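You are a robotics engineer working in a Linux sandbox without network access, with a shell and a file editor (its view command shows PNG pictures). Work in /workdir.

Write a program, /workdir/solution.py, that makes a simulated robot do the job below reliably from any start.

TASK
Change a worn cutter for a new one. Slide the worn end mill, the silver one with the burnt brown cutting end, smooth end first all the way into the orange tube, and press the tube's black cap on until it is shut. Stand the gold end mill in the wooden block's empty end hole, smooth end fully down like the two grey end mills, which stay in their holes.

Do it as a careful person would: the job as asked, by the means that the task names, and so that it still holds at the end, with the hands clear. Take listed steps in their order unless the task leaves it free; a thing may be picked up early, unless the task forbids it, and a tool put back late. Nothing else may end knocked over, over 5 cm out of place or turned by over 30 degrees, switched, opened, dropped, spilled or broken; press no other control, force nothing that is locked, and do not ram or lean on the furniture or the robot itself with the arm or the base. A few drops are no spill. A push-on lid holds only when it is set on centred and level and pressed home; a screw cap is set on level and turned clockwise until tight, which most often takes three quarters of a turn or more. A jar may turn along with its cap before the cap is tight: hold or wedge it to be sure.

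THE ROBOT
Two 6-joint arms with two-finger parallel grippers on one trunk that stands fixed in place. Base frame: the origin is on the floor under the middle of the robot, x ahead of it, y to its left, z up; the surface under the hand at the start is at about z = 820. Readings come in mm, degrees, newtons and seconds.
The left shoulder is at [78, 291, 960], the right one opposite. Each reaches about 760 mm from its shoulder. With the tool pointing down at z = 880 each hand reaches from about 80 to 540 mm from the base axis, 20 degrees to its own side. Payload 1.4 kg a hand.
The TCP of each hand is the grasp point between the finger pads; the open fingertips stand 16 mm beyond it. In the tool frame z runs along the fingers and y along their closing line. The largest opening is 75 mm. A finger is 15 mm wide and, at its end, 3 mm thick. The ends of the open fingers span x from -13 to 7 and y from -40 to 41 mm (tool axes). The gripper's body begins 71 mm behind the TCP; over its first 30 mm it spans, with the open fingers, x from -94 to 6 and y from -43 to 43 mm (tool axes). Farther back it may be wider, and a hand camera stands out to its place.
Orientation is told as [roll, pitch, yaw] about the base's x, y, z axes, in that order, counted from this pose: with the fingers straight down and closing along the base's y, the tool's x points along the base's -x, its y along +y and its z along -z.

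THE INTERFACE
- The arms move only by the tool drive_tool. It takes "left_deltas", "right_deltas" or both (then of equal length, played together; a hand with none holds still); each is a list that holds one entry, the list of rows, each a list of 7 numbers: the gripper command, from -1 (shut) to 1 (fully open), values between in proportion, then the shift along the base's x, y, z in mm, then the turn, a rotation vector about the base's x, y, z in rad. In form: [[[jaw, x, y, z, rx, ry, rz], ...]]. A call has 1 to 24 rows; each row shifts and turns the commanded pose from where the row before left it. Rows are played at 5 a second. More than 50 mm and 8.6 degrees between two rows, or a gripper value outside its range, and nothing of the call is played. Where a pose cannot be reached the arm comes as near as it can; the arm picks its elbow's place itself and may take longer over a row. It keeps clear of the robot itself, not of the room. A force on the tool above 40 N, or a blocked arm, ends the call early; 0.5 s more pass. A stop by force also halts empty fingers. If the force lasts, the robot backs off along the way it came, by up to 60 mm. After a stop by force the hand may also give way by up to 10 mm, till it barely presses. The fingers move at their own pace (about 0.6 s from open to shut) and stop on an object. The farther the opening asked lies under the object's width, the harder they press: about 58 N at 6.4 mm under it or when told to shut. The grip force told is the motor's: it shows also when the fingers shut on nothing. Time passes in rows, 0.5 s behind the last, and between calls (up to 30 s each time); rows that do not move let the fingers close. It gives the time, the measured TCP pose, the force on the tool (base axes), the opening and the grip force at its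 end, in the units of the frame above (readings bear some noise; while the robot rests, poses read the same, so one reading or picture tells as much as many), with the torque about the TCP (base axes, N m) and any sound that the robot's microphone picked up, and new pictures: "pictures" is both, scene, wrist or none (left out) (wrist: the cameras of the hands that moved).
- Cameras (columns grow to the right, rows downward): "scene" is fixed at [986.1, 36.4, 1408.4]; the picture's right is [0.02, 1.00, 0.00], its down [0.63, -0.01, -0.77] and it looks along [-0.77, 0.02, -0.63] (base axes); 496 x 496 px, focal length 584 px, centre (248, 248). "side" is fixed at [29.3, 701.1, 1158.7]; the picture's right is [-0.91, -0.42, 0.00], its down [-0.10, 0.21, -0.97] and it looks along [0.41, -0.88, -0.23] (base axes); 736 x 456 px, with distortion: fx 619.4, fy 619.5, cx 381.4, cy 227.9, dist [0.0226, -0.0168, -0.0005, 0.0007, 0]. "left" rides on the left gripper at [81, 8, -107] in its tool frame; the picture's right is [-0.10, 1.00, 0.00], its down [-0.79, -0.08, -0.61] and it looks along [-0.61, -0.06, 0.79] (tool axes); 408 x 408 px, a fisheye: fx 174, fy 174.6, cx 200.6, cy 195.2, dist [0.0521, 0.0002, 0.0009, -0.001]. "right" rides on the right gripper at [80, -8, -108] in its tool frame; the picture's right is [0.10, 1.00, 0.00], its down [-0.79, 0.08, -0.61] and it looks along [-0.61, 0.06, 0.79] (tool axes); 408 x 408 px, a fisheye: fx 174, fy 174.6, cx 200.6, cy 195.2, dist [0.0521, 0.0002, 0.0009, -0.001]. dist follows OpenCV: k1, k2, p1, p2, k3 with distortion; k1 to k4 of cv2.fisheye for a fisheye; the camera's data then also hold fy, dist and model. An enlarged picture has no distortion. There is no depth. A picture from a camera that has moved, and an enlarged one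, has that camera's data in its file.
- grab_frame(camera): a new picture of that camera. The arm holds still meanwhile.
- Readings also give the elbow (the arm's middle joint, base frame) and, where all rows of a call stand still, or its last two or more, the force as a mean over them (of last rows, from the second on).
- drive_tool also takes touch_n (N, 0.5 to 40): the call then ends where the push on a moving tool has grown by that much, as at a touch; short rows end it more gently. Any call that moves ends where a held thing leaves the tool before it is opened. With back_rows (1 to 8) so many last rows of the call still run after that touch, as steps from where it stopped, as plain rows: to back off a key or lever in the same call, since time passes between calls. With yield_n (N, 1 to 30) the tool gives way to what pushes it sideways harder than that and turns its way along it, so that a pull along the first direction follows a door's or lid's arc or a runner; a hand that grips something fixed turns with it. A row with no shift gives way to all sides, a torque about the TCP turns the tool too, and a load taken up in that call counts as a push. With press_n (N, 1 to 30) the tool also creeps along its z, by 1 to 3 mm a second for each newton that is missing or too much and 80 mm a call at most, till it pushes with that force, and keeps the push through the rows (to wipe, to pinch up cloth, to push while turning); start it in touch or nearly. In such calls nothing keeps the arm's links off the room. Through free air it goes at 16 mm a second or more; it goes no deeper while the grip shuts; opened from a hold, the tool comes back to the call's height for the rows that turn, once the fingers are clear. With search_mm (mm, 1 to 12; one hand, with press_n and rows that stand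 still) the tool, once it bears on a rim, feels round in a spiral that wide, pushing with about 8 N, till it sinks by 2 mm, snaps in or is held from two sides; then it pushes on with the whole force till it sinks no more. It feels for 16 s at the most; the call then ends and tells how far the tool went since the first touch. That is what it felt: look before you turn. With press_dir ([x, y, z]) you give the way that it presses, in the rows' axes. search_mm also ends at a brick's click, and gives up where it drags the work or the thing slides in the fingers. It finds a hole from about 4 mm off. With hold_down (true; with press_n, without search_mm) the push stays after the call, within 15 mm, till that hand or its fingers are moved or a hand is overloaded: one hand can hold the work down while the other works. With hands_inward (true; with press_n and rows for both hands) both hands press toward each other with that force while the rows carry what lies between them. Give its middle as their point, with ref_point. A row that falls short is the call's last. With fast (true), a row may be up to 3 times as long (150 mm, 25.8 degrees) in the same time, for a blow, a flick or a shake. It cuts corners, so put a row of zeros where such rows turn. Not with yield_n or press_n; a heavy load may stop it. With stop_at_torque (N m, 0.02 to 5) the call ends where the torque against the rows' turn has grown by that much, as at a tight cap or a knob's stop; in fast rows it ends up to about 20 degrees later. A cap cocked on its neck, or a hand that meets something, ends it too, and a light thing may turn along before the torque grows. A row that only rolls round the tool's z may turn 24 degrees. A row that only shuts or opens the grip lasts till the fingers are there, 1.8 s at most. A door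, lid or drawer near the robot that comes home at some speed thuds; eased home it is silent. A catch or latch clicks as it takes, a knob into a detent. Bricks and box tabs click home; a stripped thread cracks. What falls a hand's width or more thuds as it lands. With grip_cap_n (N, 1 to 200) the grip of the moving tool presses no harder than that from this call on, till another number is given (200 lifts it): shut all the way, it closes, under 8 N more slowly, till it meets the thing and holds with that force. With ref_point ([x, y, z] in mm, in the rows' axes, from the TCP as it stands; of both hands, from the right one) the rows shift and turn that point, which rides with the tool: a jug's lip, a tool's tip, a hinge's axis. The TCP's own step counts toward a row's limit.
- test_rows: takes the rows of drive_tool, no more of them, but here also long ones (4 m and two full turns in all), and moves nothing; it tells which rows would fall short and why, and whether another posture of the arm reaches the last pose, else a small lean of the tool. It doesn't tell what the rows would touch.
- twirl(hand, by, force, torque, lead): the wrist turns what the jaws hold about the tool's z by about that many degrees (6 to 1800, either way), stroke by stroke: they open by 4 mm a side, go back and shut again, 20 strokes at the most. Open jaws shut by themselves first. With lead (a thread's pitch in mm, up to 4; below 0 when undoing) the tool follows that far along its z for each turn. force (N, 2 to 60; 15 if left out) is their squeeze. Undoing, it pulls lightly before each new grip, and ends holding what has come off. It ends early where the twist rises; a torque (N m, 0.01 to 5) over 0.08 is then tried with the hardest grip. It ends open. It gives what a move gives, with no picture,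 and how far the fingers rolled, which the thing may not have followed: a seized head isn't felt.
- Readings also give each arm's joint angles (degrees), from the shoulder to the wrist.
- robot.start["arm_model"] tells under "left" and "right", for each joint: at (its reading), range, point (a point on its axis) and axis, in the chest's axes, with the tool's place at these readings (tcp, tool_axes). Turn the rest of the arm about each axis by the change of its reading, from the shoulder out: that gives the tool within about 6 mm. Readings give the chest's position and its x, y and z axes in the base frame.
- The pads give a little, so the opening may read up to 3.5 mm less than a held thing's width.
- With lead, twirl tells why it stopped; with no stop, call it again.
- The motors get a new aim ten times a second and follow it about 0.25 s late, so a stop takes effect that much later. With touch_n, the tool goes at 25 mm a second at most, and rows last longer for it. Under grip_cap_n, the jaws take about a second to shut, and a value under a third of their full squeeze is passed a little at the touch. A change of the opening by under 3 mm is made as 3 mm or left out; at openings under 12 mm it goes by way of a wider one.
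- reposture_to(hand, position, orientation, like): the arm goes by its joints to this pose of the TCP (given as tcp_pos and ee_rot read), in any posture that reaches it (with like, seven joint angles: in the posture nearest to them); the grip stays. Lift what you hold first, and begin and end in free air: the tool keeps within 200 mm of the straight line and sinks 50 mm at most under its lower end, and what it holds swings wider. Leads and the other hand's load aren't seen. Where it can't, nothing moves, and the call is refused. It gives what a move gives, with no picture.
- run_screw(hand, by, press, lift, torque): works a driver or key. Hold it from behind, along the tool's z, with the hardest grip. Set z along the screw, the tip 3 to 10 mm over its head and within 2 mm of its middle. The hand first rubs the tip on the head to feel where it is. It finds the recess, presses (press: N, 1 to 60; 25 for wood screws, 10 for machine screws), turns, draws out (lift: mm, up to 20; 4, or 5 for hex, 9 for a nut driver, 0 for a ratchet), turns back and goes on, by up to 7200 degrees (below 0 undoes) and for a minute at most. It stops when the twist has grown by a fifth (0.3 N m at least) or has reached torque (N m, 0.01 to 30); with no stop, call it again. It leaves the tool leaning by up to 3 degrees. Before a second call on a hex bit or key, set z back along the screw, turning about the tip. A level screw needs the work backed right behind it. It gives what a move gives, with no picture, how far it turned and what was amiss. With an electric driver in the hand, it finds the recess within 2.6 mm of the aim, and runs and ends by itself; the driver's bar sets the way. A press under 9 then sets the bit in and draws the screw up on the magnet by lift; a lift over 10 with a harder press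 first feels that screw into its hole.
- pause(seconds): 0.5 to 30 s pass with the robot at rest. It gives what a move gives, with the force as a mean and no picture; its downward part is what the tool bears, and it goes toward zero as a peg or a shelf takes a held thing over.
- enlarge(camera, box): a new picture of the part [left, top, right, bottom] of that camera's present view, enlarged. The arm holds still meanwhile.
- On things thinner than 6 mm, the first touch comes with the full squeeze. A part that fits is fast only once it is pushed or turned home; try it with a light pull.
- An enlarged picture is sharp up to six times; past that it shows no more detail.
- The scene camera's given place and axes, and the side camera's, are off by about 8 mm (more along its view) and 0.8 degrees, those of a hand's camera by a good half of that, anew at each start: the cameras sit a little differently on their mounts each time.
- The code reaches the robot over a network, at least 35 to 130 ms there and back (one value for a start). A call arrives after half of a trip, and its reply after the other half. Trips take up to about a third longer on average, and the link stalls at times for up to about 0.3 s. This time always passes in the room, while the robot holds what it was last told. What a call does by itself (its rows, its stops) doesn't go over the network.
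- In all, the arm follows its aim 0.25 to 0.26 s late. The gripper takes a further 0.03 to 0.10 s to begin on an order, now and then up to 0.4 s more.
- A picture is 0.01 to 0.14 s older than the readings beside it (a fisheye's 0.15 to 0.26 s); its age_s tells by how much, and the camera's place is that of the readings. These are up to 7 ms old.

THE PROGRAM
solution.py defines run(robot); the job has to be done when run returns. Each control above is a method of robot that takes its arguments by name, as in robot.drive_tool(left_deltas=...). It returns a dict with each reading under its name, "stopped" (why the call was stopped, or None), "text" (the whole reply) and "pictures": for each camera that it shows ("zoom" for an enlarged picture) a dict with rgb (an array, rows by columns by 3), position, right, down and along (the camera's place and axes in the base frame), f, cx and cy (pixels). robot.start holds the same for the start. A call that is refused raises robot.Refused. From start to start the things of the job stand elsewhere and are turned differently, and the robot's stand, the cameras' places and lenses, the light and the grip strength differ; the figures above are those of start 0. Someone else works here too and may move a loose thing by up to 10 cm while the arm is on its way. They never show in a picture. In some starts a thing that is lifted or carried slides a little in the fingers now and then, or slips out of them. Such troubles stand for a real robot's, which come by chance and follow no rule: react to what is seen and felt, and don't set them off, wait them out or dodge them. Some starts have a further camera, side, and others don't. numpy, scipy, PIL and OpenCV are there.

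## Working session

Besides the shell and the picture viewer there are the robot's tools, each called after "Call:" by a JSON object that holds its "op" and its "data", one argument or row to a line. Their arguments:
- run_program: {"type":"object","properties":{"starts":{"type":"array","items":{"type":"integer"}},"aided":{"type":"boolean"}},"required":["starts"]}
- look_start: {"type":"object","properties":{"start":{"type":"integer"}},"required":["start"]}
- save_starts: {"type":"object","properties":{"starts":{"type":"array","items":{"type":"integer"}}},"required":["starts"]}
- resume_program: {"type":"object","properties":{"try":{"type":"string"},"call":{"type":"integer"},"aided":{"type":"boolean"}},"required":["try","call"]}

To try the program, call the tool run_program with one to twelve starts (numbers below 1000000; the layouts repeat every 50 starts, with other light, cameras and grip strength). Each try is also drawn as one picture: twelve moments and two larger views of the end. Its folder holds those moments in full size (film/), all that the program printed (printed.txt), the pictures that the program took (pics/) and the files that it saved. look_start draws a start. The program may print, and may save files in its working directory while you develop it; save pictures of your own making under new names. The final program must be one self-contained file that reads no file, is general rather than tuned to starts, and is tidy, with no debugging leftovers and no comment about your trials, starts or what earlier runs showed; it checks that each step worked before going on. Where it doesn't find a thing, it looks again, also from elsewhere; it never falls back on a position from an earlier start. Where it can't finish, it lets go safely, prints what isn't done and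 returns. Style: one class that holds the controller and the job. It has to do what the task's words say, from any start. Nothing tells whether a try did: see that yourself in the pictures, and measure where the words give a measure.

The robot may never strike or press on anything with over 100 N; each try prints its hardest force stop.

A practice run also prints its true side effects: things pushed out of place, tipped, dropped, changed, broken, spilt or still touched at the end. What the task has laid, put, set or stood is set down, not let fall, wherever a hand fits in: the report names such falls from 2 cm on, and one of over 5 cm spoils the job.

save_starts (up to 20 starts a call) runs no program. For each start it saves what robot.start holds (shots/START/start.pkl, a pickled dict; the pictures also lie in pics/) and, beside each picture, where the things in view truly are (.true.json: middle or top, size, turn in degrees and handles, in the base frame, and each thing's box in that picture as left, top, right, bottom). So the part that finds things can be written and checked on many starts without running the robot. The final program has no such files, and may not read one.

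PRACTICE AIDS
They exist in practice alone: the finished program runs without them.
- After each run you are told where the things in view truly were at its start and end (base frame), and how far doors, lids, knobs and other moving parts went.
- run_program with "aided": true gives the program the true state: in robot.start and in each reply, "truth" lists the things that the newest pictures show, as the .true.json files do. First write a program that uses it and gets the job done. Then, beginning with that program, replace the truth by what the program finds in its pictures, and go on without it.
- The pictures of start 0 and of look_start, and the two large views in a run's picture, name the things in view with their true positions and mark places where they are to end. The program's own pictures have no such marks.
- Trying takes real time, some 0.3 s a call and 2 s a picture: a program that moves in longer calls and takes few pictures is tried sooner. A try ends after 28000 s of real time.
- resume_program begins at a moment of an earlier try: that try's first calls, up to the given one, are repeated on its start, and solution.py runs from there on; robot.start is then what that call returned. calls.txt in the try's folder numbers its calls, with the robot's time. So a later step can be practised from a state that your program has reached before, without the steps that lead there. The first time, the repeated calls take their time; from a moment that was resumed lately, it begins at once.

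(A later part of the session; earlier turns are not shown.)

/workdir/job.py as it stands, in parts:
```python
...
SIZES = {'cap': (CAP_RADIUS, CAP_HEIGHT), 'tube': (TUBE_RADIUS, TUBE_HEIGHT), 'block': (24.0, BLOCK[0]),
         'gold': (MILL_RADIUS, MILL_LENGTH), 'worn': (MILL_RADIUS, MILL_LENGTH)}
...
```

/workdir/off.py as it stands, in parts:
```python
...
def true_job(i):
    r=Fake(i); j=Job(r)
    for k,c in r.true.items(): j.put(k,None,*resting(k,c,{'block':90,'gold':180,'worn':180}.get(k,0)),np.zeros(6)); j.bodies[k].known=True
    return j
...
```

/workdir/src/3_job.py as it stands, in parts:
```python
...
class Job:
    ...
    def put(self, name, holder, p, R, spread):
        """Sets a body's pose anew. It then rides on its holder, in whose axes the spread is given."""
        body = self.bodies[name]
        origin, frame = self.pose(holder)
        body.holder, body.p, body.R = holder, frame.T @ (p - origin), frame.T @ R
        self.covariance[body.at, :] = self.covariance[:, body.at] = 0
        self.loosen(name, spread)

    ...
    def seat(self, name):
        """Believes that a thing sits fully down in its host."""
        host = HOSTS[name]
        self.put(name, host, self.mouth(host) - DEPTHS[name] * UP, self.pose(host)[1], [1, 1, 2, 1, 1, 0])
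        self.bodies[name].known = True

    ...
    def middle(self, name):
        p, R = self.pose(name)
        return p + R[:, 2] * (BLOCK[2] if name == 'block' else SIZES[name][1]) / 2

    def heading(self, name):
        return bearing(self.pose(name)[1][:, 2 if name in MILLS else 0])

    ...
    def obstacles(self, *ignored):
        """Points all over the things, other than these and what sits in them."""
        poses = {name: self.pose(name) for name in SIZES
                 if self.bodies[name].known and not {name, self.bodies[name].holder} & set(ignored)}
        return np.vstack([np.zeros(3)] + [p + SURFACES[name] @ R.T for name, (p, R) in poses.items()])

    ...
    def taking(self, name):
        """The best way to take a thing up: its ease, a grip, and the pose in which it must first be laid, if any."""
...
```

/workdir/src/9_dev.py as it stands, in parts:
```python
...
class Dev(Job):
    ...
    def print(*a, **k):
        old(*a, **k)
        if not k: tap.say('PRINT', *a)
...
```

```bash
cd /workdir && cat src/3_job.py | sed -n 900,1220p
```

```text
            gap = min(hand_gap((points + drop * UP) @ axes, 75).min() for drop in (0, 50, 100))
            if gap > 70 and np.linalg.norm((p - point)[:2]) > 150 and self.joint_room(hand, p, R) > 3:
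                self.arms[hand].opening = 75
                return self.travel(hand, p, R)

    def views(self, point, size):
        """Enlarged pictures of a place from all cameras that have it in view; that of a hand with a load comes last."""
        cameras = sorted((*SIDE, 'scene'), key=lambda camera: camera in SIDE and bool(self.arms[camera].load))
        return [self.picture(camera, point, size) for camera in cameras if self.in_view(camera, point)]

    def refit(self, name, pictures):
        """Measures how a held thing sits in the fingers. Tells whether any of the pictures showed it.

        If some of them miss it, it is taken to have slid, provided that more of them then agree."""
        start, tries = self.snapshot(), []
        due = sum(self.edges(self.sighted(picture), name)[1] > 0.3 for picture in pictures)
        for shift, angle in ((0.4, 0.5), (3, 10)):
            self.restore(start)
            self.allow_slide(name, shift, angle)
            tries.append((sum(self.fit(picture, name) for picture in pictures), self.snapshot()))
            if tries[0][0] >= max(due, 1):
                break
        count, state = max(tries, key=lambda outcome: outcome[0])
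        self.restore(state)
        return count > 0

    def measure(self, name):
        """Measures a held thing against its host. Tells whether both were seen."""
        host = HOSTS[name]
        self.unsettle(host, 0.3, 0.1)
        pictures = self.views(self.mouth(host) + (5 if name == 'gold' else -5) * UP, 52)
        return any([self.recognise(picture, host) for picture in pictures]) and self.refit(name, pictures)

    def measure_grip(self, hand, name):
        if not self.refit(name, [self.picture(hand, self.middle(name), 55)]):
            raise Setback(f'the {name} has shifted in the fingers')

    def sunk(self, name):
        """How far a thing's foot is below its host's mouth."""
        return self.mouth(HOSTS[name])[2] - self.pose(name)[0][2]

    def hover_pose(self, hand, name, heading, height):
        """The pose from which the shoulder alone lowers a held thing by a height, upright, onto its host's mouth."""
        held, mouth = self.bodies[name], self.mouth(HOSTS[name])
        q = inverse(hand, *upright_pose(held.p, held.R, mouth, heading))
        q[1] += height / jacobian(hand, q, mouth)[2, 1]
        return forward(hand, q)

    def landing(self, hand, name):
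        """Where the shoulder alone would set a held thing's foot down, from the mouth, and how the joints move that."""
        foot = self.pose(name)[0]
        J = jacobian(hand, self.posture(hand), foot)
        along_fall = np.column_stack([np.eye(2), -J[:2, 1] / J[2, 1]])
        return along_fall @ (foot - self.mouth(HOSTS[name])), along_fall @ J

    def trim(self, hand, name, goal, tolerance):
        """Brings the landing place to a goal with the wrist alone, whose friction lets it make the finest steps."""
        arm, wrist = self.arms[hand], [3, 4, 5]
        for _ in range(14):
            place, J = self.landing(hand, name)
            if np.linalg.norm(goal - place) < tolerance:
                break
            change = np.zeros(6)
            change[wrist] = np.linalg.pinv(J[:, wrist]) @ (goal - place)
            aim = arm.aim + 0.7 * change
            sway = band(hand, aim) * np.isin(np.arange(6), wrist)
            self.play(hand, [aim + k * sway for k in DITHER])

    def dip(self, hand, name, depth):
        """Lowers a held thing with the shoulder alone. Tells whether it went in rather than bearing on the rim."""
        arm, start = self.arms[hand], self.sunk(name)
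        rate = -jacobian(hand, self.posture(hand), self.pose(name)[0])[2, 1]
        aim, slipping = arm.aim.copy(), (arm.q + self.droop(hand, arm.q) + band(hand, arm.q))[1]
        aim[1] = max(aim[1], slipping)
        for _ in range(24):
            due = start + rate * (aim[1] - slipping)
            if self.sunk(name) > depth or due > max(self.sunk(name), 0) + 6:
                break
            aim[1] += 2 / rate
            self.play(hand, [aim], rest=1)
        return self.sunk(name) > 3

    def approach(self, hand, name):
        """Brings a held thing over its host, with the other hand looking on. Gives the hand's heading."""
        held, host = self.bodies[name], HOSTS[name]
        self.rise(hand)
        self.measure_grip(hand, name)
        for _ in range(3):
            mouth = self.mouth(host)
            ease, heading = self.placing(hand, name, held.p, held.R)
            if ease < 0:
                raise Setback(f'the {name} cannot be brought to the {host}')
            self.park(OTHER[hand])
            p, R = upright_pose(held.p, held.R, mouth + 30 * UP, heading)
            self.travel(hand, self.raised(hand, p, R), R)
            self.watch(OTHER[hand], mouth)
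            if host not in self.survey('scene') + self.survey(OTHER[hand]) + self.survey(hand):
                break
            if host == 'block' and self.bodies[host].certainty < 0.4:
                raise Setback('it is not clear which end hole is empty')
            self.measure_grip(hand, name)
            shift = np.linalg.norm(self.mouth(host) - mouth)
            if shift < 15 and self.placing(hand, name, held.p, held.R)[0] > ease - 3:
                p, R = self.hover_pose(hand, name, heading, 22)
                self.glide(hand, p, R)
                self.settle(hand, p, R, 3)
                if self.measure(name):
                    return heading
                self.rise(hand)
        raise Setback(f'the {host} is not where it was')

    def align(self, hand, name, goal):
        """Measures and trims until a held thing would land at a goal. Gives False if it or its host is not seen."""
        tolerance = 1.0 if name == 'worn' else 0.3
        for _ in range(3):
            if not self.measure(name):
                return False
            if np.linalg.norm(self.landing(hand, name)[0] - goal) < 1.4 * tolerance:
                break
            self.trim(hand, name, goal, tolerance)
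        return True

    def engage(self, hand, name):
        """Starts a held thing into its host's mouth; where it meets the rim, it is lifted, measured and tried again."""
        goals = [np.zeros(2)] * 3 + [0.8 * toward(angle)[:2] for angle in range(0, 360, 72)]
        for _ in range(3):
            heading = self.approach(hand, name)
            while goals:
                self.settle(hand, *self.hover_pose(hand, name, heading, 10))
                if not self.align(hand, name, goals[0]):
                    break
                if self.dip(hand, name, CAP_SEAT - 4.5 if name == 'cap' else 5):
                    return
                self.glide(hand, *self.hover_pose(hand, name, heading, 14), 4)
                goals.pop(0)
            if not goals:
                break
        raise Setback(f'the {name} does not go into the {HOSTS[name]}')

    def release(self, hand, widenings=(5, 10, 18)):
        """Lets go of a thing in its host, and lifts the hand away."""
        arm = self.arms[hand]
        name, width, arm.load = arm.load, arm.width, None
        self.seat(name)
        for more in widenings:
            self.open_to(hand, width + more, grip_cap_n=200)
        p, R = self.pose(hand)
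        self.glide(hand, p + 25 * UP, R, 5)
        self.rise(hand)

    def insert(self, name):
        """Fetches a mill and lowers it smooth end first into its host, as far as the fingers can go. Gives the hand."""
        hand, held, host = self.fetch(name), self.bodies[name], HOSTS[name]
        self.engage(hand, name)
        heading = bearing(self.pose(hand)[1][:, 1]) - 90
        for _ in range(3):
            p, R = self.pose(hand)
            headroom = p[2] + (TIPS @ R[2]).min() - self.mouth(host)[2] - 2
            depth = min(DEPTHS[name], self.sunk(name) + headroom)
            if self.sunk(name) > depth - 1.5:
                break
            self.glide(hand, *upright_pose(held.p, held.R, self.mouth(host) - depth * UP, heading), 4)
        if self.sunk(name) < 0.6 * DEPTHS[name]:
            raise Setback(f'the {name} sticks in the {host}')
        return hand

    def push(self, hand, tip, forces):
        """Pushes straight down with a point of the tool, with one force after another, unless the cap snaps shut.

        Gives the aim at which the push would end."""
        arm, (p, R) = self.arms[hand], self.pose(hand)
        start, across = p + R @ tip, np.zeros(3)
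        for force in forces:
            p, axes = self.pose(hand)
            now = p + axes @ tip
            drift = (now - start) * [1, 1, 0]
            if self.snapped or np.linalg.norm(drift) > 12:
                break
            across -= 0.06 * drift
            q = self.joints(hand, now - drift - R @ tip, R)
            self.play(hand, [q + arm.sag + preload(hand, self.posture(hand), now, across - force * UP)], rest=1)
        return self.joints(hand, np.append(start[:2], now[2]) - R @ tip, R) + arm.sag

    def press(self, hand, tip):
        """Presses the cap home with a point of the tool, and eases off again."""
        at_rest = self.push(hand, tip, (1, 2, 3, *range(4, 28, 2)))
        self.play(hand, np.linspace(self.arms[hand].aim, at_rest, 7)[1:])

    def press_with_fingertips(self):
        """Presses the cap home from above with shut fingers."""
        top = self.pose('cap')[0] + CAP_HEIGHT * UP
        plans = []
        for hand, tilt in itertools.product(SIDE, range(8, 50, 2)):
            R = leaning(bearing(top - root(hand)), tilt)
            p = top - R @ TIPS[0]
            lever = abs(np.degrees(jacobian(hand, inverse(hand, p, R), top)[2, 3]))
            plans.append((min(self.joint_room(hand, p + 25 * UP, R), 10) * 20 - lever, hand, tilt))
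        _, hand, tilt = max(plans)
        arm, R = self.arms[hand], leaning(bearing(top - root(hand)), tilt)
        self.park(OTHER[hand])
        arm.opening = 50
        self.travel(hand, top + 35 * UP - R @ TIPS[0], R)
        self.watch(OTHER[hand], top)
        arm.opening = 0
        for height in (22, 14):
            self.depth('cap')
            self.settle(hand, self.pose('cap')[0] + (CAP_HEIGHT + height) * UP - R @ TIPS[0], R)
        self.depth('cap')
        top = self.pose('cap')[0] + CAP_HEIGHT * UP
        self.glide(hand, top + UP - R @ TIPS[0], R, 2)
        self.press(hand, TIPS[0])
        self.glide(hand, top + 25 * UP - R @ TIPS[0], R, 5)

    def depth(self, name):
        """Measures how deep the cap or the gold mill sits in its host."""
        host = HOSTS[name]
        self.unsettle(host, 2, 0.5)
        self.loosen(name, [0.3, 0.3, 1, 0.7, 0.7, 0])
        pictures = self.views(self.mouth(host) + (15 if host == 'block' else -35) * UP, 72)
        seen = {part for picture in pictures for part in (host, name) if self.recognise(picture, part)}
        if len(seen) < 2:
            self.ground(name, known=False)
            raise Setback(f'the {name} is not seen in the {host}')
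        return self.sunk(name)

    # ----- The job -----

    def prepare(self):
        """Clears the view, finds the things, and has each camera measure its fingers and its arm's errors."""
        for hand in SIDE:
            self.arms[hand].opening = 75
            self.glide(hand, *folded(hand, bearing(self.pose(hand)[0] - root(hand))), stride=30)
            self.park(hand)
        self.survey('scene')
        for hand, s in SIDE.items():
            p, R = root(hand) + 330 * toward(-35 * s) + 70 * UP, leaning(-35 * s, 12)
            self.travel(hand, p, R)
            self.settle(hand, p, R, 4)
            if not self.inspect(hand, [f'{hand} fingers'], self.pose(hand)[0], 55):
                raise Setback(f'the {hand} camera does not see its fingers')
            self.survey('scene')
            self.travel(hand, p, leaning(-35 * s, 40))
            self.survey(hand)
            self.travel(hand, root(hand) + 430 * toward(-35 * s) + 40 * UP, leaning(-35 * s + 25, 25))
            self.survey(hand)
            self.park(hand)
        if not all(self.bodies[name].known for name in SIZES):
            self.search()

    def stow_worn_mill(self):
        if self.bodies['worn'].holder == 'tube':
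            return
        hand = self.insert('worn')
        # The mill's last drop would rock the light tube, so the fingers' ends hold its rim down meanwhile.
        self.push(hand, TIPS[0], (0, 0.7, 1.5))
        self.release(hand, widenings=[4])
        if not self.tube_filled():
            self.ground('worn', known=False)
            raise Setback('the worn mill is not seen in the tube')

    def shut_tube(self):
        cap = self.bodies['cap']
        if cap.holder != 'tube':
            hand = self.fetch('cap')
            self.snapped = False
            self.engage(hand, 'cap')
            self.press(hand, cap.p + CAP_HEIGHT * cap.R[:, 2])
            self.release(hand)
        elif not self.snapped:
            self.press_with_fingertips()
        if self.depth('cap') < CAP_SEAT - 4 or not self.snapped:
            raise Setback('the cap did not snap shut')

    def stand_gold_mill(self):
        if self.bodies['gold'].holder != 'block':
            self.release(self.insert('gold'))
        if self.depth('gold') < HOLE_DEPTH - 2.5:
            raise Setback('the gold mill is not fully down')

    def clear_hands(self):
        """Lays down what a hand holds, and parks both hands."""
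        for hand, arm in self.arms.items():
            if not arm.load and not arm.opening:
                self.open_to(hand, 48, grip_cap_n=200)
            self.rise(hand)
        for hand in sorted(SIDE, key=lambda hand: bool(self.arms[hand].load)):
            if self.arms[hand].load:
                self.survey('scene')
                self.lay(hand, *self.bare_spot(self.arms[hand].load, self.arms[hand].grip)[1])
            self.park(hand)

    def persist(self, step, look=True):
        """Does a step; after a setback the hands are cleared, the things sought anew, and the step begun again."""
        for attempt in range(8):
            try:
                if attempt and look:
                    self.clear_hands()
                    self.search()
                step()
                return True
            except (Setback, self.robot.Refused, np.linalg.LinAlgError) as setback:
                print(f'Setback: {setback}.')
        return False

    def run(self):
        steps = [(self.prepare, 'finding the things'),
                 (self.stow_worn_mill, 'stowing the worn end mill in the tube'),
                 (self.shut_tube, 'shutting the tube'),
                 (self.stand_gold_mill, 'standing the gold end mill in the block')]
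        while steps and self.persist(steps[0][0]):
            steps.pop(0)
        undone = [words for _, words in steps]
        if not self.persist(self.clear_hands, look=False):
            undone.append('clearing the hands')
        if not undone and not self.persist(self.search):
            undone.append('confirming that the shut tube and the block still stand')
        print(f"Not done: {'; '.join(undone)}." if undone else 'Done.')


def run(robot):
    Job(robot).run()
```

```bash
cd /workdir && cat src/1_geo.py; cat off.py; cat t_mc4.py; cat t_x.py; cat tr.sh
```

```text
"""Stows a worn end mill in its tube, shuts the tube, and stands the new end mill in the block.

One Kalman filter holds the poses of the things and the cameras and the errors of the arms' joints. It is fed by
fitting the things' outlines to the pictures, and every move is planned from it. Lengths are in mm, angles in degrees.
"""
import collections
import contextlib
import copy
import itertools
from types import SimpleNamespace

import cv2
import numpy as np
from scipy.spatial.transform import Rotation

# The arms. Stiffness is in N m per degree; play is how far a joint's true angle wanders about its reading.
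SIDE = {'left': 1, 'right': -1}
OTHER = {'left': 'right', 'right': 'left'}
LOWER, UPPER = np.array([-148, -88, 32, -88, 20, -118]), np.array([173, 118, 165, 88, 160, 118])
STIFFNESS = np.radians([80, 80, 80, 5, 5, 5])
PLAY = np.array([0.25, 0.3, 0.3, 0.4, 0.4, 0.5])
DITHER = (-1.6, 1.35, -1.2, 1.05, -0.9, 0.75, -0.6, 0.45, -0.3, 0.15, 0)
UP, DOWN_POSE = np.array([0.0, 0.0, 1.0]), np.diag([-1.0, 1.0, -1.0])

# A hand in its tool's axes: the fingers' ends, and boxes round the body, rail, wrist, camera bar and camera.
TIPS = np.array([[7.0, 0.0, 16.0], [-5.5, 0.0, 16.0]])
HAND = np.array([[[-94, -45, -101], [6, 45, -71]], [[-70, -70, -112], [-18, 70, -85]],
                 [[-80, -38, -270], [-8, 38, -71]], [[-8, -20, -140], [80, 20, -112]],
                 [[62, -26, -128], [98, 26, -90]]], float)
CORNERS = np.array([corner for box in HAND for corner in itertools.product(*box.T)])

# The bench and the things. A thing's own frame has its origin in its foot (a mill's smooth end) and z along it.
TABLE, TRAVEL = 820.0, 950.0
BENCH = np.array([[270.0, -400.0], [850.0, 400.0]])
RACK = np.array([[300.0, 340.0, TABLE], [1000.0, 900.0, 1190.0]])  # The room that the tool rack may take up.
MILL_RADIUS, MILL_LENGTH, SHANK, MILL_WEIGHT = 6.0, 83.0, 43.0, 0.65
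TUBE_RADIUS, TUBE_BORE, TUBE_HEIGHT, TUBE_FLOOR = 11.9, 9.0, 92.0, 4.0
CAP_RADIUS, CAP_HEIGHT, CAP_SEAT = 16.0, 18.0, 15.0
BLOCK, HOLES, HOLE_RADIUS, HOLE_DEPTH = np.array([160.0, 44.0, 36.0]), (-57.0, -19.0, 19.0, 57.0), 6.9, 28.0
MILLS = ('gold', 'worn')
SIZES = {'cap': (CAP_RADIUS, CAP_HEIGHT), 'tube': (TUBE_RADIUS, TUBE_HEIGHT), 'block': (24.0, BLOCK[0]),
         'gold': (MILL_RADIUS, MILL_LENGTH), 'worn': (MILL_RADIUS, MILL_LENGTH)}
HOSTS = {'worn': 'tube', 'cap': 'tube', 'gold': 'block'}
DEPTHS = {'worn': TUBE_HEIGHT - TUBE_FLOOR, 'cap': CAP_SEAT, 'gold': HOLE_DEPTH}
MOUTHS = {'tube': TUBE_HEIGHT * UP, 'block': np.array([HOLES[0], 0, BLOCK[2]])}

# How the colour inside an edge differs from the colour outside it.
WARM, DARK, LIGHT, ANY = (0.75, 0.2, -0.95), (-0.58, -0.58, -0.58), (0.75, 0.6, 0.2), (0.0, 0.0, 0.0)


def unit(v):
    return v / (np.linalg.norm(v, axis=-1, keepdims=True) + 1e-12)


def ramp(x, low, high):
    return np.clip((x - low) / (high - low), 0, 1)


def turn(axis, degrees):
    """Rotation about the x, y or z axis (0, 1, 2)."""
    c, s = np.cos(np.radians(degrees)), np.sin(np.radians(degrees))
    i, j = (axis + 1) % 3, (axis + 2) % 3
    R = np.eye(3)
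    R[i, i], R[i, j], R[j, i], R[j, j] = c, -s, s, c
    return R


def spin(rotation_vector):
    return Rotation.from_rotvec(rotation_vector).as_matrix()


def twist_between(start, end):
    return Rotation.from_matrix(end @ start.T).as_rotvec()


def bearing(v):
    return np.degrees(np.arctan2(v[1], v[0]))


def toward(degrees):
    return turn(2, degrees)[:, 0]


def leaning(heading, tilt):
    """Tool axes with the fingers tilted from straight down toward a heading, the camera behind them."""
    return turn(2, heading) @ turn(1, -tilt) @ DOWN_POSE


def lying(yaw):
    """The axes of a mill that lies with its cutting end toward a heading."""
    return turn(2, yaw) @ turn(1, 90)


def root(hand):
    return np.array([60.0, 300.0 * SIDE[hand], 960.0])


def chain(hand, q):
    """TCP, tool axes, and a point and the direction of each joint's axis."""
    s = SIDE[hand]
    swivel = turn(2, -s * q[0])
    pitch = swivel @ turn(1, q[1] + q[2] + q[3] - 180)
    R = pitch @ turn(0, s * (q[4] - 90)) @ turn(2, s * q[5]) @ DOWN_POSE
    shoulder = root(hand) + 20 * swivel[:, 0]
    elbow = shoulder + swivel @ turn(1, q[1]) @ [0, 0, 264]
    wrist = elbow + swivel @ turn(1, q[1] + q[2] - 90) @ [245, 0, 60]
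    centre = wrist - 74 * pitch[:, 2]
    across = swivel[:, 1]
    points = np.array([root(hand), shoulder, elbow, wrist, centre, centre])
    axes = np.array([-s * UP, across, across, across, s * pitch[:, 0], -s * R[:, 2]])
    return centre + R @ [44, 0, 166.3], R, points, axes


def forward(hand, q):
    return chain(hand, q)[:2]


def inverse(hand, p, R):
    """Joint angles for a tool pose; out of reach, the elbow's angle falls below its range."""
    s = SIDE[hand]
    centre = p - R @ [44, 0, 166.3] - root(hand)
    swivel = bearing(centre)
    M = turn(2, -swivel) @ R @ DOWN_POSE
    pitch = np.arctan2(M[0, 2], M[2, 2])
    out, high = np.hypot(*centre[:2]) - 20 + 74 * np.sin(pitch), centre[2] + 74 * np.cos(pitch)
    upper, fore = 264, np.hypot(245, 60)
    bend = np.arccos(np.clip((out ** 2 + high ** 2 - upper ** 2 - fore ** 2) / (2 * upper * fore), -1, 1))
    j2 = np.degrees(np.arctan2(out, high) - np.arctan2(fore * np.sin(bend), upper + fore * np.cos(bend)))
    j3 = np.degrees(bend) + 13.76
    return np.array([-s * swivel, j2, j3, 180 + np.degrees(pitch) - j2 - j3,
                     90 - s * np.degrees(np.arcsin(np.clip(M[1, 2], -1, 1))),
                     s * np.degrees(np.arctan2(M[1, 0], M[1, 1]))])


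def jacobian(hand, q, point):
    """How a point that rides on the tool moves, in mm for a degree of each joint (3 by 6)."""
    _, _, points, axes = chain(hand, q)
    return np.radians(np.cross(axes, point - points)).T


def preload(hand, q, point, force):
    """How far the joints' aims must lie beyond their angles for the tool to exert a force at a point."""
    return np.degrees(jacobian(hand, q, point).T @ force) / 1000 / STIFFNESS


def band(hand, q):
    """How far friction may hold each joint away from its aim; the shoulder's grows with the arm's reach."""
    reach = np.linalg.norm((chain(hand, q)[2][3] - root(hand))[:2])
    return np.array([0.2, max(reach, 200) / 520, 0.45, 0.3, 0.38, 0.32])


def within_reach(hand, p, R):
    """A tool pose, with the tool tilted outward as far as the elbow needs to stay bent."""
    for tilt in range(0, 40, 2):
        tilted = spin(np.radians(tilt) * toward(bearing(p - root(hand)) - 90)) @ R
        if inverse(hand, p, tilted)[2] >= LOWER[2]:
            break
    return p, tilted


def folded(hand, heading):
    """The tool's pose with the arm drawn in."""
    return root(hand) + 140 * toward(heading) + 80 * UP, leaning(heading, 20)


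def finger_gap(X, width):
    """Roughly how far points in the tool's axes lie outside the fingers."""
    x, y, z = X[..., 0], np.abs(X[..., 1]) - width / 2, X[..., 2]
    thickness = np.maximum(2.8 + 0.18 * (16 - z), 7.6 - 0.39 * (z + 11))
    return np.max([z - 16, x - 7, 0.76 * (-x - 5.5 - 0.86 * (16 - z)), -y, 0.95 * (y - thickness), -75 - z], 0)


def box_gap(X, low, high):
    return np.maximum(low - X, X - high).max(-1)


def hand_gap(X, width):
    return np.min([finger_gap(X, width)] + [box_gap(X, *box) for box in HAND], 0)


def rack_gap(p, R):
    return box_gap(p + CORNERS @ R.T, *RACK).min()


def thing_gap(kind, X):
    """Roughly how far points in a thing's own frame lie outside it."""
    if kind == 'block':
        return box_gap(X, BLOCK * [-0.5, -0.5, 0], BLOCK * [0.5, 0.5, 1])
    radius, length = SIZES[kind]
    return np.maximum(np.hypot(X[..., 0], X[..., 1]) - radius, np.abs(X[..., 2] - length / 2) - length / 2)


def surface(kind):
    """Points all over a thing; the block counts with a mill in every hole but the one to be filled."""
    if kind == 'block':
        top = list(itertools.product(np.linspace(-80, 80, 21), np.linspace(-22, 22, 5), BLOCK[2:]))
        return np.vstack([top] + [surface('gold') + [x, 0, BLOCK[2] - HOLE_DEPTH] for x in HOLES[1:]])
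    radius, length = SIZES[kind]
    return np.array([radius * toward(a) + z * UP for a in range(0, 360, 90 if kind in MILLS else 30)
                     for z in np.linspace(0, length, int(length / 9) + 1)])


SURFACES = {kind: surface(kind) for kind in SIZES}
import pickle,json,time,glob,sys,re
from job import *
np.set_printoptions(precision=1,suppress=True,linewidth=220)
TRUE={'tube':'end mill tube','cap':'tube cap','block':'end mill block','worn':'worn 12 mm end mill','gold':'12 mm end mill'}
def tile(ims,cols,size,out='a.png'):
    ims=[cv2.resize(i,(size,size),interpolation=cv2.INTER_AREA if i.shape[0]>size else cv2.INTER_CUBIC) for i in ims]
    while len(ims)%cols: ims.append(np.zeros_like(ims[0]))
    cv2.imwrite(out,np.vstack([np.hstack(ims[i:i+cols]) for i in range(0,len(ims),cols)])[...,::-1])
class Fake:
    def __init__(s,i):
        s.start=pickle.load(open(f'shots/{i}/start.pkl','rb')); s.true={}
        for f in glob.glob(f'shots/{i}/pics/*.true.json'):
            J=json.load(open(f)); J=J if isinstance(J,list) else J['things']
            for t in J:
                if t['name']=='fourth block hole': s.true['block']=np.array(t['top'])+[0,57,10]
                for k,n in TRUE.items():
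                    if t['name']==n and (k!='gold' or t['tilt']>80): s.true[k]=np.array(t['centre'])
    def grab_frame(s,camera): return dict(pictures={camera:s.start['pictures'][camera]})
    def enlarge(s,camera,box):
        p=dict(s.start['pictures'][camera]); k=496/(box[2]-box[0]); p['rgb']=cv2.resize(p['rgb'][box[1]:box[3],box[0]:box[2]],(496,496),interpolation=cv2.INTER_CUBIC)
        p['f']*=k; p['cx']=(p['cx']-box[0]+.5)*k-.5; p['cy']=(p['cy']-box[1]+.5)*k-.5; return dict(pictures={'zoom':p})
STARTS=list(range(30))+list(range(50,70))
def true_job(i):
    r=Fake(i); j=Job(r)
    for k,c in r.true.items(): j.put(k,None,*resting(k,c,{'block':90,'gold':180,'worn':180}.get(k,0)),np.zeros(6)); j.bodies[k].known=True
    return j
def drawn(j,pic,names,k=2):
    im=cv2.resize(pic['rgb'],None,fx=k,fy=k,interpolation=cv2.INTER_CUBIC); j.sighted(pic)
    for n in names:
        e,_=j.edges(pic,n); p,R=j.pose(n)
        for a in project(pic,(p+e[:,:3]@R.T-pic['eye'])@pic['axes']): cv2.circle(im,tuple(((a+.5)*k*4-2).astype(int)),5,(0,255,0),-1,cv2.LINE_AA,2)
    return im
class Replay:
    "a logged run"
    def __init__(s,run):
        s.D=pickle.load(open((glob.glob(f'runs/{run}/log.pkl') or glob.glob(f'runs/{run}*/log.pkl'))[0],'rb')); s.start=s.D['start']; s.log=s.D['log']
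        s.job=Job(s)
    def grab_frame(s,camera): return next(r for k,kw,r in s.log if k=='grab_frame' and kw['camera']==camera)
    def at(s,n,name=None,after=False,last=False):
        F=[f for f in s.D['fits'] if f[0]==n and name in(None,f[1])] or [max((f for f in s.D['fits'] if f[0]<n),key=lambda f:f[0])]
        f=F[-1 if last else 0]; s.job.restore(copy.deepcopy(f[4 if after else 3])); k,kw,r=s.log[n-1]
        s.job.read(next(r for k,_,r in s.log[n-1::-1]+[(0,0,s.start)] if 'left_tcp_pos' in r))
        pic=dict(list(r['pictures'].values())[0],camera=kw['camera']); pic['image']=np.float32(pic['rgb']/f[5]); s.truth=r.get('truth')
        return s.job.sighted(pic)
from t_mc import *
def sim(seed):
    j,name,drop,i=scene(seed); log=[]; c=j.middle(name)[:2].round(); h=round(j.heading(name))
    for _ in range(6):
        e,g,pose=j.taking(name)
        if e<3:
            e2,g2,p2=j.making_way(name)
            if e2>=max(e+2,2): j.bodies['tube'].p=p2[0]; log.append(f'T{e2:.0f}'); continue
        if e<0: return seed,False,c,h,log
        log.append(f'{"G" if pose is None else "S" if g.skew else "L"}{e:.0f}')
        if pose is None: return seed,True,c,h,log
        j.put(name,None,*pose,np.zeros(6))
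    return seed,False,c,h,log
if __name__=='__main__':
    seeds=[s for s in range(int(sys.argv[1]),int(sys.argv[2])) if s%2 or s%10==0]
    with Pool(2) as P: out=P.map(sim,seeds,1)
    print(len(out),'fail',sum(not o[1] for o in out),'steps',np.bincount([len(o[4]) for o in out]))
    for o in out:
        if not o[1] or len(o[4])>2 or min(int(x[1:]) for x in o[4])<4: print(*o)
from off import *
for i in range(30):
    j=true_job(i); out=[]
    for name in('worn','gold'):
        e,g,pose=j.taking(name)
        if pose:
            sv=j.snapshot(); tcp,axes=grip_pose(name,*j.pose(name),g); arm=j.arms[g.hand]; arm.q=inverse(g.hand,tcp,axes); j.put(name,g.hand,*j.pose(name),np.zeros(6)); arm.q=inverse(g.hand,tcp+15*UP,axes); arm.load=name; arm.width=11; arm.grip=g
            t,a=grip_pose(name,*pose,g); pts=j.obstacles(name); h=j.bodies[name]
            L=j.line(g.hand,t+20*UP,a)
            out.append(f"{name} {j.way_clear(g.hand,t+20*UP,a)} e{min(j.ease(g.hand,p,R,11,pts) for p,R in L):.0f} r{min(room(name,p+R@h.p,R@h.R,pts) for p,R in L):.0f}")
            j.restore(sv)
        j.seat('worn'); j.seat('cap')
    print(i,out,end='; ' if i%2==0 else '\n')
#!/bin/bash
for d in runs/$1*; do echo "== $d $(tail -1 $d/trace.txt | cut -d' ' -f1-2)"; grep -E "${2:-PICK|LAY|DIP|DEPTH|heard|PRINT|short|FILLED|adopt.*True}" $d/trace.txt | sed -E "s/\{'hand': '(.)[a-z]*', 'along': ([0-9]+)[.0]*, 'heading': (-?[0-9]+), 'tilt': (-?[0-9]+).*/\1 \2 \3 \4/; s/ +/ /g; s/ [0-9]+s\]/]/" | grep -v "560. 0." | cut -c1-110 | head -${3:-45} | tr '\n' ';'; echo; done
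```

```bash
cd /workdir && export OMP_NUM_THREADS=1 && cp -r src old/src_v5b && cat build.sh && cat t_mc.py && cat src/9_dev.py && cat > t_y.py <<'E'
from off import *
for i in range(30):
    j=true_job(i)
    print(i,{k:j.middle(k)[:2].round().astype(int).tolist() for k in SIZES}, 'front',j.obstacles()[1:,0].min().round(), 'blk-front',(j.middle('block')[0]-j.obstacles()[1:,0].min()).round())
E
python t_y.py
```

```text
#!/bin/bash
# ./build.sh [dev]
cd /workdir; cat src/1_geo.py src/2_vis.py src/3_job.py > job.py
if [ "$1" = dev ]; then cat job.py src/9_dev.py > solution.py; else cp job.py solution.py; fi
python -c "import solution" && wc -l solution.py
from off import *
from multiprocessing import Pool
def scene(seed):
    rng=np.random.default_rng(seed); i=int(rng.integers(30)); j=true_job(i); name=('worn','gold')[seed%2]; drop=seed%4>=2
    if name=='gold': j.seat('worn'); j.seat('cap')
    c0=j.middle(name); pts=j.obstacles(name)
    while True:
        d=rng.uniform(0,150) if drop else rng.uniform(45,100)
        c=c0+d*toward(rng.uniform(0,360)); yaw=rng.uniform(0,360) if drop else 180+rng.uniform(-25,25)
        p,R=resting(name,c,yaw)
        if c[0]>305 and thing_gap(name,(pts-p)@R).min()>(1 if drop else 8) and thing_gap('block',(p+SURFACES[name]@R.T-j.pose('block')[0])@j.pose('block')[1]).min()>(1 if drop else 8): break
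    j.put(name,None,p,R,np.zeros(6))
    return j,name,drop,i
def best(j,name):
    G=j.grips(name); e,g=j.best_grip(name,*j.pose(name),G,j.obstacles(name))
    if e<6:
        T=j.turning(name,G)
        if T[0]>e+2: return T[0]
    return e
def one(seed):
    j,name,drop,i=scene(seed); e=best(j,name); why={}
    if e<2:
        for o in('tube','cap','gold','worn','block'):
            if o==name or j.bodies[o].holder: continue
            old=j.obstacles; ign=[o]+[g for g in HOSTS if j.bodies[g].holder==o]
            j.obstacles=lambda *a: old(*a,*ign)
            why[o]=round(best(j,name),1); del j.obstacles
    return seed,i,name,drop,round(e,1),j.middle(name)[:2].round(),round(j.heading(name)),j.middle('tube')[:2].round(),j.middle('block')[:2].round(),why
if __name__=='__main__':
    with Pool(int(sys.argv[2])) as P: out=P.map(one,range(int(sys.argv[1])),1)
    pickle.dump(out,open('mc.pkl','wb'))
    for k in range(4):
        e=np.array([o[4] for o in out if o[0]%4==k]); print(('worn','gold')[k%2],'drop' if k>=2 else 'moved',len(e),'e<0',(e<0).mean().round(2),'e<2',(e<2).mean().round(2),'e<4',(e<4).mean().round(2))
    for o in out:
        if o[4]<2: print(*o)


# ---------------- development only ----------------
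import pickle, time, traceback
np.set_printoptions(precision=1, suppress=True, linewidth=220)
TRUE = {'tube': 'end mill tube', 'cap': 'tube cap', 'block': 'end mill block', 'worn': 'worn 12 mm end mill', 'gold': '12 mm end mill'}
def slant(R): return np.degrees(np.arccos(np.clip(R[2, 2], -1, 1)))
class Tap:
    def __init__(s, robot): s.r = robot; s.start = robot.start; s.Refused = robot.Refused; s.n = 0; s.log = []; s.truth = robot.start.get('truth'); s.t = 0
    def __getattr__(s, k):
        def call(**kw):
            r = getattr(s.r, k)(**kw); s.n += 1; s.truth = r.get('truth', s.truth) if r.get('pictures') else s.truth; s.t = r.get('time_s', s.t)
            s.log.append((k, kw, r))
            ex = [l[:200] for l in r['text'].split('\n') if 'heard' in l or 'stopped' in l.lower() or 'short' in l]
            if ex: s.say(ex)
            return r
        return call
    def say(s, *a):
        with open('trace.txt', 'a') as f: print(f'[{s.n} {s.t:.0f}s]', *a, file=f)
class Dev(Job):
    moves = []; fits = []
    def say(s, *a): s.robot.say(*a)
    def true(s, name):
        c = [np.array(t['centre']) for t in s.robot.truth or [] if t['name'] == TRUE.get(name)]
        return min(c, key=lambda x: np.linalg.norm(x - s.middle(name))) if c else None
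    def picture(s, *a):
        p = super().picture(*a); p['n'] = s.robot.n; return p
    def fit(s, picture, name, *a):
        before = s.snapshot(); ok = super().fit(picture, name, *a); s.fits.append((picture['n'], name, ok, before, s.snapshot(), s.lenses[picture['camera']]['white']))
        if not ok: s.say('  fit FAILED', picture['camera'], name, len(s.edges(picture, name)[0]))
        return ok
    def adopt(s, picture, name, centre, yaw):
        old = s.middle(name); ok = super().adopt(picture, name, centre, yaw); s.say('  adopt', picture['camera'], name, ok, old, '->', centre, round(yaw)); return ok
    def report(s, names):
        return ' '.join(f"{n}{s.middle(n) - s.true(n) if s.true(n) is not None else s.middle(n)}" for n in names if n in SIZES)
    def survey(s, camera):
        seen = super().survey(camera); s.say(' survey', camera, s.report(seen)); return seen
    def inspect(s, camera, names, *a, **k):
        seen = super().inspect(camera, names, *a, **k); s.say(' inspect', camera, s.report(seen), *[f'cert {s.bodies[n].certainty:.2f}' for n in seen if n in ('gold', 'block')]); return seen
    def play(s, hand, aims, *a, **k):
        arm = s.arms[hand]; q0 = arm.q
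        try:
            r = super().play(hand, aims, *a, **k)
            if s.tip: p, R = s.pose(hand); s.say('  push', p + R @ s.tip[1] - s.mouth('tube'), 'F', np.array(r[hand + '_wrist_force']), 'aim-q', arm.aim - arm.q)
            return r
        finally: s.moves.append((s.robot.n, hand, q0, np.array(aims), arm.q, arm.sag, s.droop(hand, arm.q), arm.load))
    def glide(s, hand, p, *a, **k):
        r = super().glide(hand, p, *a, **k); s.say('  glide', hand, p, 'err', s.pose(hand)[0] - p); return r
    def settle(s, hand, p, *a):
        n = s.robot.n; super().settle(hand, p, *a); s.say('  settle', s.robot.n - n, 'err', s.pose(hand)[0] - p, 'sag', s.arms[hand].sag.round(2).tolist())
    def pick(s, name, grip):
        s.say('PICK', name, grip.hand[0], int(grip.along), grip.heading, grip.tilt, grip.skew, f'e{grip.ease:.1f}'); r = super().pick(name, grip); s.say(' picked', r, s.arms[grip.hand].width); return r
    def lay(s, hand, p, R): s.say('LAY', p, round(bearing(R[:, 2]))); return super().lay(hand, p, R)
    def push(s, hand, tip, forces):
        s.say('PRESS tilt', round(180 - slant(s.pose(hand)[1])), 'q', s.arms[hand].q); s.tip = hand, tip
        try: return super().push(hand, tip, forces)
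        finally: s.tip = None
    tip = None
    def measure(s, name):
        r = super().measure(name); h = s.bodies[name]; hand = h.holder
        s.say(' MEASURE landing', s.landing(hand, name)[0].round(2).tolist(), 'h', round(-s.sunk(name), 1), 'slant', round(slant(s.pose(name)[1]), 1), 'held', h.p, h.R[:, 2].round(3).tolist(), r); return r
    def trim(s, hand, name, goal, tol):
        n = s.robot.n; super().trim(hand, name, goal, tol); s.say(' trim', s.robot.n - n, s.landing(hand, name)[0].round(2).tolist())
    def dip(s, hand, name, depth):
        r = super().dip(hand, name, depth); s.say('DIP', name, r, s.pose(name)[0] - s.mouth(HOSTS[name])); return r
    def depth(s, name):
        r = super().depth(name); s.say('DEPTH', name, round(r, 2), s.bodies[name].p, round(slant(s.pose(name)[1]), 1)); return r
    def turn_round(s, name): s.say(' TURN', name); super().turn_round(name)
    def tube_filled(s):
        pics = []; old = s.picture
        s.picture = lambda *a: pics.append(old(*a)) or pics[-1]
        try: r = super().tube_filled()
        finally: del s.picture
        spots = s.mouth('tube') + [q * toward(a) for q in (1.5, 3, 4.5, 6, 7) for a in range(0, 360, 15)]
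        c = colours(pics[-1], spots) + 0.05; a, b = np.percentile(c[:, 2] / c[:, 0], 92), 1; v = unit(pics[-1]['eye'] - s.mouth('tube')); s.say('FILLED', r, round(a / b, 2), 'elev', round(np.degrees(np.arcsin(v[2])))); return r
    def watch(s, hand, point):
        n = s.robot.n; super().watch(hand, point); s.say(' WATCH', hand, s.pose(hand)[0] if s.robot.n > n else 'NONE')
    def clear_hands(s):
        s.say('CLEAR'); super().clear_hands()
def run(robot):
    global print
    tap = Tap(robot); job = None; import builtins; old = builtins.print
    def print(*a, **k):
        old(*a, **k)
        if not k: tap.say('PRINT', *a)
    try: job = Dev(tap); job.run()
    finally:
        for f in Dev.fits:
            for snap in f[3:5]:
                for h in SIDE: snap[1][h].grip = None
        pickle.dump(dict(start=tap.start, log=tap.log, moves=Dev.moves, fits=Dev.fits), open('log.pkl', 'wb'))
        if job: tap.say('END errors', *[a.error for a in job.arms.values()])
0 {'cap': [360, 10], 'tube': [487, 61], 'block': [620, 120], 'gold': [459, 150], 'worn': [344, 100]} front 302.0 blk-front 318.0
1 {'cap': [360, -90], 'tube': [481, -77], 'block': [620, 20], 'gold': [459, 50], 'worn': [343, 0]} front 302.0 blk-front 318.0
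2 {'cap': [460, 10], 'tube': [499, -51], 'block': [720, 120], 'gold': [559, 150], 'worn': [444, 100]} front 402.0 blk-front 318.0
3 {'cap': [360, 10], 'tube': [398, -117], 'block': [620, 120], 'gold': [459, 150], 'worn': [344, 100]} front 302.0 blk-front 318.0
4 {'cap': [460, -40], 'tube': [472, -153], 'block': [720, 70], 'gold': [559, 100], 'worn': [444, 50]} front 402.0 blk-front 318.0
5 {'cap': [460, -40], 'tube': [450, -104], 'block': [720, 70], 'gold': [559, 100], 'worn': [444, 50]} front 402.0 blk-front 318.0
6 {'cap': [460, -40], 'tube': [520, -34], 'block': [720, 70], 'gold': [559, 100], 'worn': [444, 50]} front 402.0 blk-front 318.0
7 {'cap': [410, -40], 'tube': [501, 8], 'block': [670, 70], 'gold': [509, 100], 'worn': [394, 50]} front 352.0 blk-front 318.0
8 {'cap': [410, -40], 'tube': [409, -94], 'block': [670, 70], 'gold': [509, 100], 'worn': [394, 50]} front 352.0 blk-front 318.0
9 {'cap': [410, -40], 'tube': [549, 25], 'block': [670, 70], 'gold': [508, 100], 'worn': [394, 50]} front 352.0 blk-front 318.0
10 {'cap': [410, -40], 'tube': [403, -98], 'block': [670, 70], 'gold': [508, 100], 'worn': [394, 50]} front 352.0 blk-front 318.0
11 {'cap': [460, -90], 'tube': [461, -131], 'block': [720, 20], 'gold': [559, 50], 'worn': [443, 0]} front 402.0 blk-front 318.0
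12 {'cap': [460, -40], 'tube': [468, -163], 'block': [720, 70], 'gold': [559, 100], 'worn': [444, 50]} front 402.0 blk-front 318.0
13 {'cap': [410, -40], 'tube': [419, 8], 'block': [670, 70], 'gold': [509, 100], 'worn': [394, 50]} front 352.0 blk-front 318.0
14 {'cap': [360, -90], 'tube': [477, -17], 'block': [620, 20], 'gold': [459, 50], 'worn': [343, 0]} front 302.0 blk-front 318.0
15 {'cap': [360, 10], 'tube': [430, 3], 'block': [620, 120], 'gold': [459, 150], 'worn': [344, 100]} front 302.0 blk-front 318.0
16 {'cap': [360, -40], 'tube': [427, -185], 'block': [620, 70], 'gold': [459, 100], 'worn': [344, 50]} front 302.0 blk-front 318.0
17 {'cap': [360, -40], 'tube': [467, 48], 'block': [620, 70], 'gold': [459, 100], 'worn': [344, 50]} front 302.0 blk-front 318.0
18 {'cap': [410, -40], 'tube': [499, -24], 'block': [670, 70], 'gold': [508, 100], 'worn': [394, 50]} front 352.0 blk-front 318.0
19 {'cap': [410, -90], 'tube': [458, -174], 'block': [670, 20], 'gold': [509, 50], 'worn': [393, 0]} front 352.0 blk-front 318.0
20 {'cap': [410, 10], 'tube': [400, 63], 'block': [670, 120], 'gold': [509, 150], 'worn': [394, 100]} front 352.0 blk-front 318.0
21 {'cap': [460, 10], 'tube': [434, -65], 'block': [720, 120], 'gold': [559, 150], 'worn': [444, 100]} front 402.0 blk-front 318.0
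22 {'cap': [460, -40], 'tube': [545, 29], 'block': [720, 70], 'gold': [559, 100], 'worn': [444, 50]} front 402.0 blk-front 318.0
23 {'cap': [410, -40], 'tube': [402, 10], 'block': [670, 70], 'gold': [509, 100], 'worn': [394, 50]} front 352.0 blk-front 318.0
24 {'cap': [410, -40], 'tube': [480, -97], 'block': [670, 70], 'gold': [509, 100], 'worn': [394, 50]} front 352.0 blk-front 318.0
25 {'cap': [410, 10], 'tube': [380, 66], 'block': [670, 120], 'gold': [509, 150], 'worn': [394, 100]} front 352.0 blk-front 318.0
26 {'cap': [460, -40], 'tube': [564, -56], 'block': [720, 70], 'gold': [558, 100], 'worn': [444, 50]} front 402.0 blk-front 318.0
27 {'cap': [360, -40], 'tube': [416, -130], 'block': [620, 70], 'gold': [459, 100], 'worn': [344, 50]} front 302.0 blk-front 318.0
28 {'cap': [360, -40], 'tube': [442, -104], 'block': [620, 70], 'gold': [459, 100], 'worn': [344, 50]} front 302.0 blk-front 318.0
29 {'cap': [360, -40], 'tube': [471, -21], 'block': [620, 70], 'gold': [459, 100], 'worn': [344, 50]} front 302.0 blk-front 318.0
```

```bash
cd /workdir && ls runs | tail -30 && ls runs/038*31* 2>/dev/null | head; cat runs/038*31*/printed.txt 2>/dev/null | head -20
```

```text
035_start171
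035_start174
036_start200
036_start203
036_start209
036_start214
036_start222
036_start226
037_start101
037_start105
037_start119
037_start157
037_start200
037_start203
037_start214
037_start252
037_start258
037_start270
037_start271
037_start275
038_start30
038_start31
038_start32
038_start33
038_start34
038_start35
038_start36
038_start37
038_start38
038_start39
calls.txt
film
film.png
pics
printed.txt
solution.py
Setback: the fingers have lost the worn.
Setback: the fingers have lost the worn.
Setback: not found on the bench: worn.
Setback: not found on the bench: worn.
Setback: not found on the bench: worn.
Setback: not found on the bench: worn.
Setback: not found on the bench: worn.
Setback: not found on the bench: worn.
Not done: stowing the worn end mill in the tube; shutting the tube; standing the gold end mill in the block.
```

```bash
cd /workdir && export OMP_NUM_THREADS=1 && cat > t_y.py <<'E'
from off import *
def plan(j,name):
    out=[]
    for _ in range(5):
        e,g,pose=j.taking(name)
        s=f"{g.hand[0]}{g.along:.0f}/{g.heading}/{g.tilt} e{e:.0f}"
        if pose is None: out.append('G '+s); break
        j.put(name,None,*pose,np.zeros(6)); out.append(f"L {s} ->({j.middle(name)[0]-j.front:.0f},{j.middle(name)[1]:.0f},{j.heading(name):.0f})")
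    return ' '.join(out)
for i in range(int(sys.argv[1]),int(sys.argv[2])):
    j=true_job(i); j.front=j.obstacles()[1:,0].min()
    a=plan(j,'worn'); j.seat('worn'); j.seat('cap'); b=plan(j,'gold')
    print(i,int(j.front),a,'|',b)
E
python t_y.py 0 30
```

```text
0 302 G r80/0/-20 e9 | L l42/180/34 e12 ->(112,105,165) G r75/0/-20 e12
1 301 L l42/180/22 e13 ->(86,0,150) G r80/0/-30 e14 | L l42/180/22 e13 ->(158,50,150) G r75/0/-25 e12
2 402 L l42/180/22 e13 ->(42,100,75) G l80/0/-20 e14 | L l42/180/34 e9 ->(156,150,-135) G l75/0/-20 e8
3 302 G r80/0/-20 e9 | L l42/180/22 e12 ->(112,105,165) G r75/0/-20 e12
4 402 L l42/180/22 e13 ->(42,50,75) G l80/0/-30 e14 | L l42/180/34 e9 ->(156,100,-135) G l75/0/-20 e8
5 402 L l42/180/22 e13 ->(42,50,75) G l80/0/-30 e14 | L l42/180/34 e9 ->(156,100,-135) G l75/0/-20 e8
6 402 L l42/180/34 e13 ->(42,50,75) G l80/0/-30 e14 | L l57/180/34 e8 ->(156,100,90) G l75/0/-20 e7
7 352 L l42/180/34 e13 ->(42,50,75) G l80/0/-25 e14 | L l72/180/34 e10 ->(112,100,165) G r75/0/-20 e11
8 352 L l42/180/22 e13 ->(42,50,75) G l80/0/-25 e14 | L l42/180/34 e11 ->(156,10,150) G r75/0/-20 e12
9 352 L l42/180/22 e13 ->(42,50,75) G l80/0/-25 e14 | L l42/180/34 e11 ->(110,100,165) G r75/0/-20 e11
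10 352 L l42/180/22 e13 ->(42,50,75) G l80/0/-25 e14 | L l42/180/34 e11 ->(110,100,165) G r75/0/-20 e11
11 401 L l42/180/34 e13 ->(42,0,75) G l80/0/-30 e14 | L l57/180/34 e9 ->(112,5,150) G r75/0/-20 e9
12 402 L l42/180/22 e13 ->(42,50,75) G l80/0/-30 e14 | L l42/180/34 e9 ->(156,100,-135) G l75/0/-20 e8
13 352 L l72/180/34 e12 ->(42,95,75) G l80/0/-20 e14 | L l42/180/22 e11 ->(112,100,165) G r75/0/-20 e11
14 301 L l42/180/22 e13 ->(86,0,150) G r80/0/-30 e14 | L l72/180/34 e12 ->(158,50,150) G r75/0/-25 e12
15 302 G r80/0/-20 e9 | L l42/180/22 e12 ->(112,105,165) G r75/0/-20 e12
16 302 G r80/0/-20 e6 | L l42/180/22 e12 ->(156,100,165) G r75/0/-25 e12
17 302 G r80/0/-20 e6 | L l78/180/34 e6 ->(156,100,165) G r75/0/-25 e11
18 352 L l42/180/34 e13 ->(42,50,75) G l80/0/-25 e14 | L l42/180/34 e11 ->(110,100,165) G r75/0/-20 e11
19 351 L l42/180/22 e13 ->(42,0,75) G l80/0/-30 e14 | L l42/180/34 e11 ->(112,50,150) G r75/0/-20 e12
20 352 L l72/180/46 e6 ->(42,190,-150) G l80/0/-30 e11 | L l42/180/22 e9 ->(156,105,90) G l75/0/-20 e8
21 402 L l42/180/22 e13 ->(42,100,75) G l80/0/-20 e14 | L l42/180/34 e9 ->(156,150,-135) G l75/0/-20 e8
22 402 L l42/180/34 e13 ->(42,50,75) G l80/0/-30 e14 | L l78/180/34 e7 ->(156,100,90) G l75/0/-20 e6
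23 352 L l78/180/34 e7 ->(42,95,75) G l80/0/-20 e14 | L l42/180/22 e10 ->(112,100,165) G r75/0/-20 e10
24 352 L l42/180/22 e13 ->(42,50,75) G l80/0/-25 e14 | L l42/180/34 e11 ->(156,10,150) G r75/0/-20 e12
25 352 L l5/180/12 e9 ->(42,190,-150) G l80/0/-30 e11 | L l42/180/22 e9 ->(156,105,90) G l75/0/-20 e8
26 402 L l42/180/22 e13 ->(42,50,75) G l80/0/-30 e14 | L l42/180/34 e9 ->(156,100,90) G l75/0/-20 e8
27 302 G r80/0/-20 e6 | L l42/180/22 e12 ->(156,100,165) G r75/0/-25 e12
28 302 G r80/0/-20 e6 | L l42/180/22 e12 ->(156,100,165) G r75/0/-25 e12
29 302 G r80/0/-20 e6 | L l42/180/22 e12 ->(156,100,165) G r75/0/-25 e12
```

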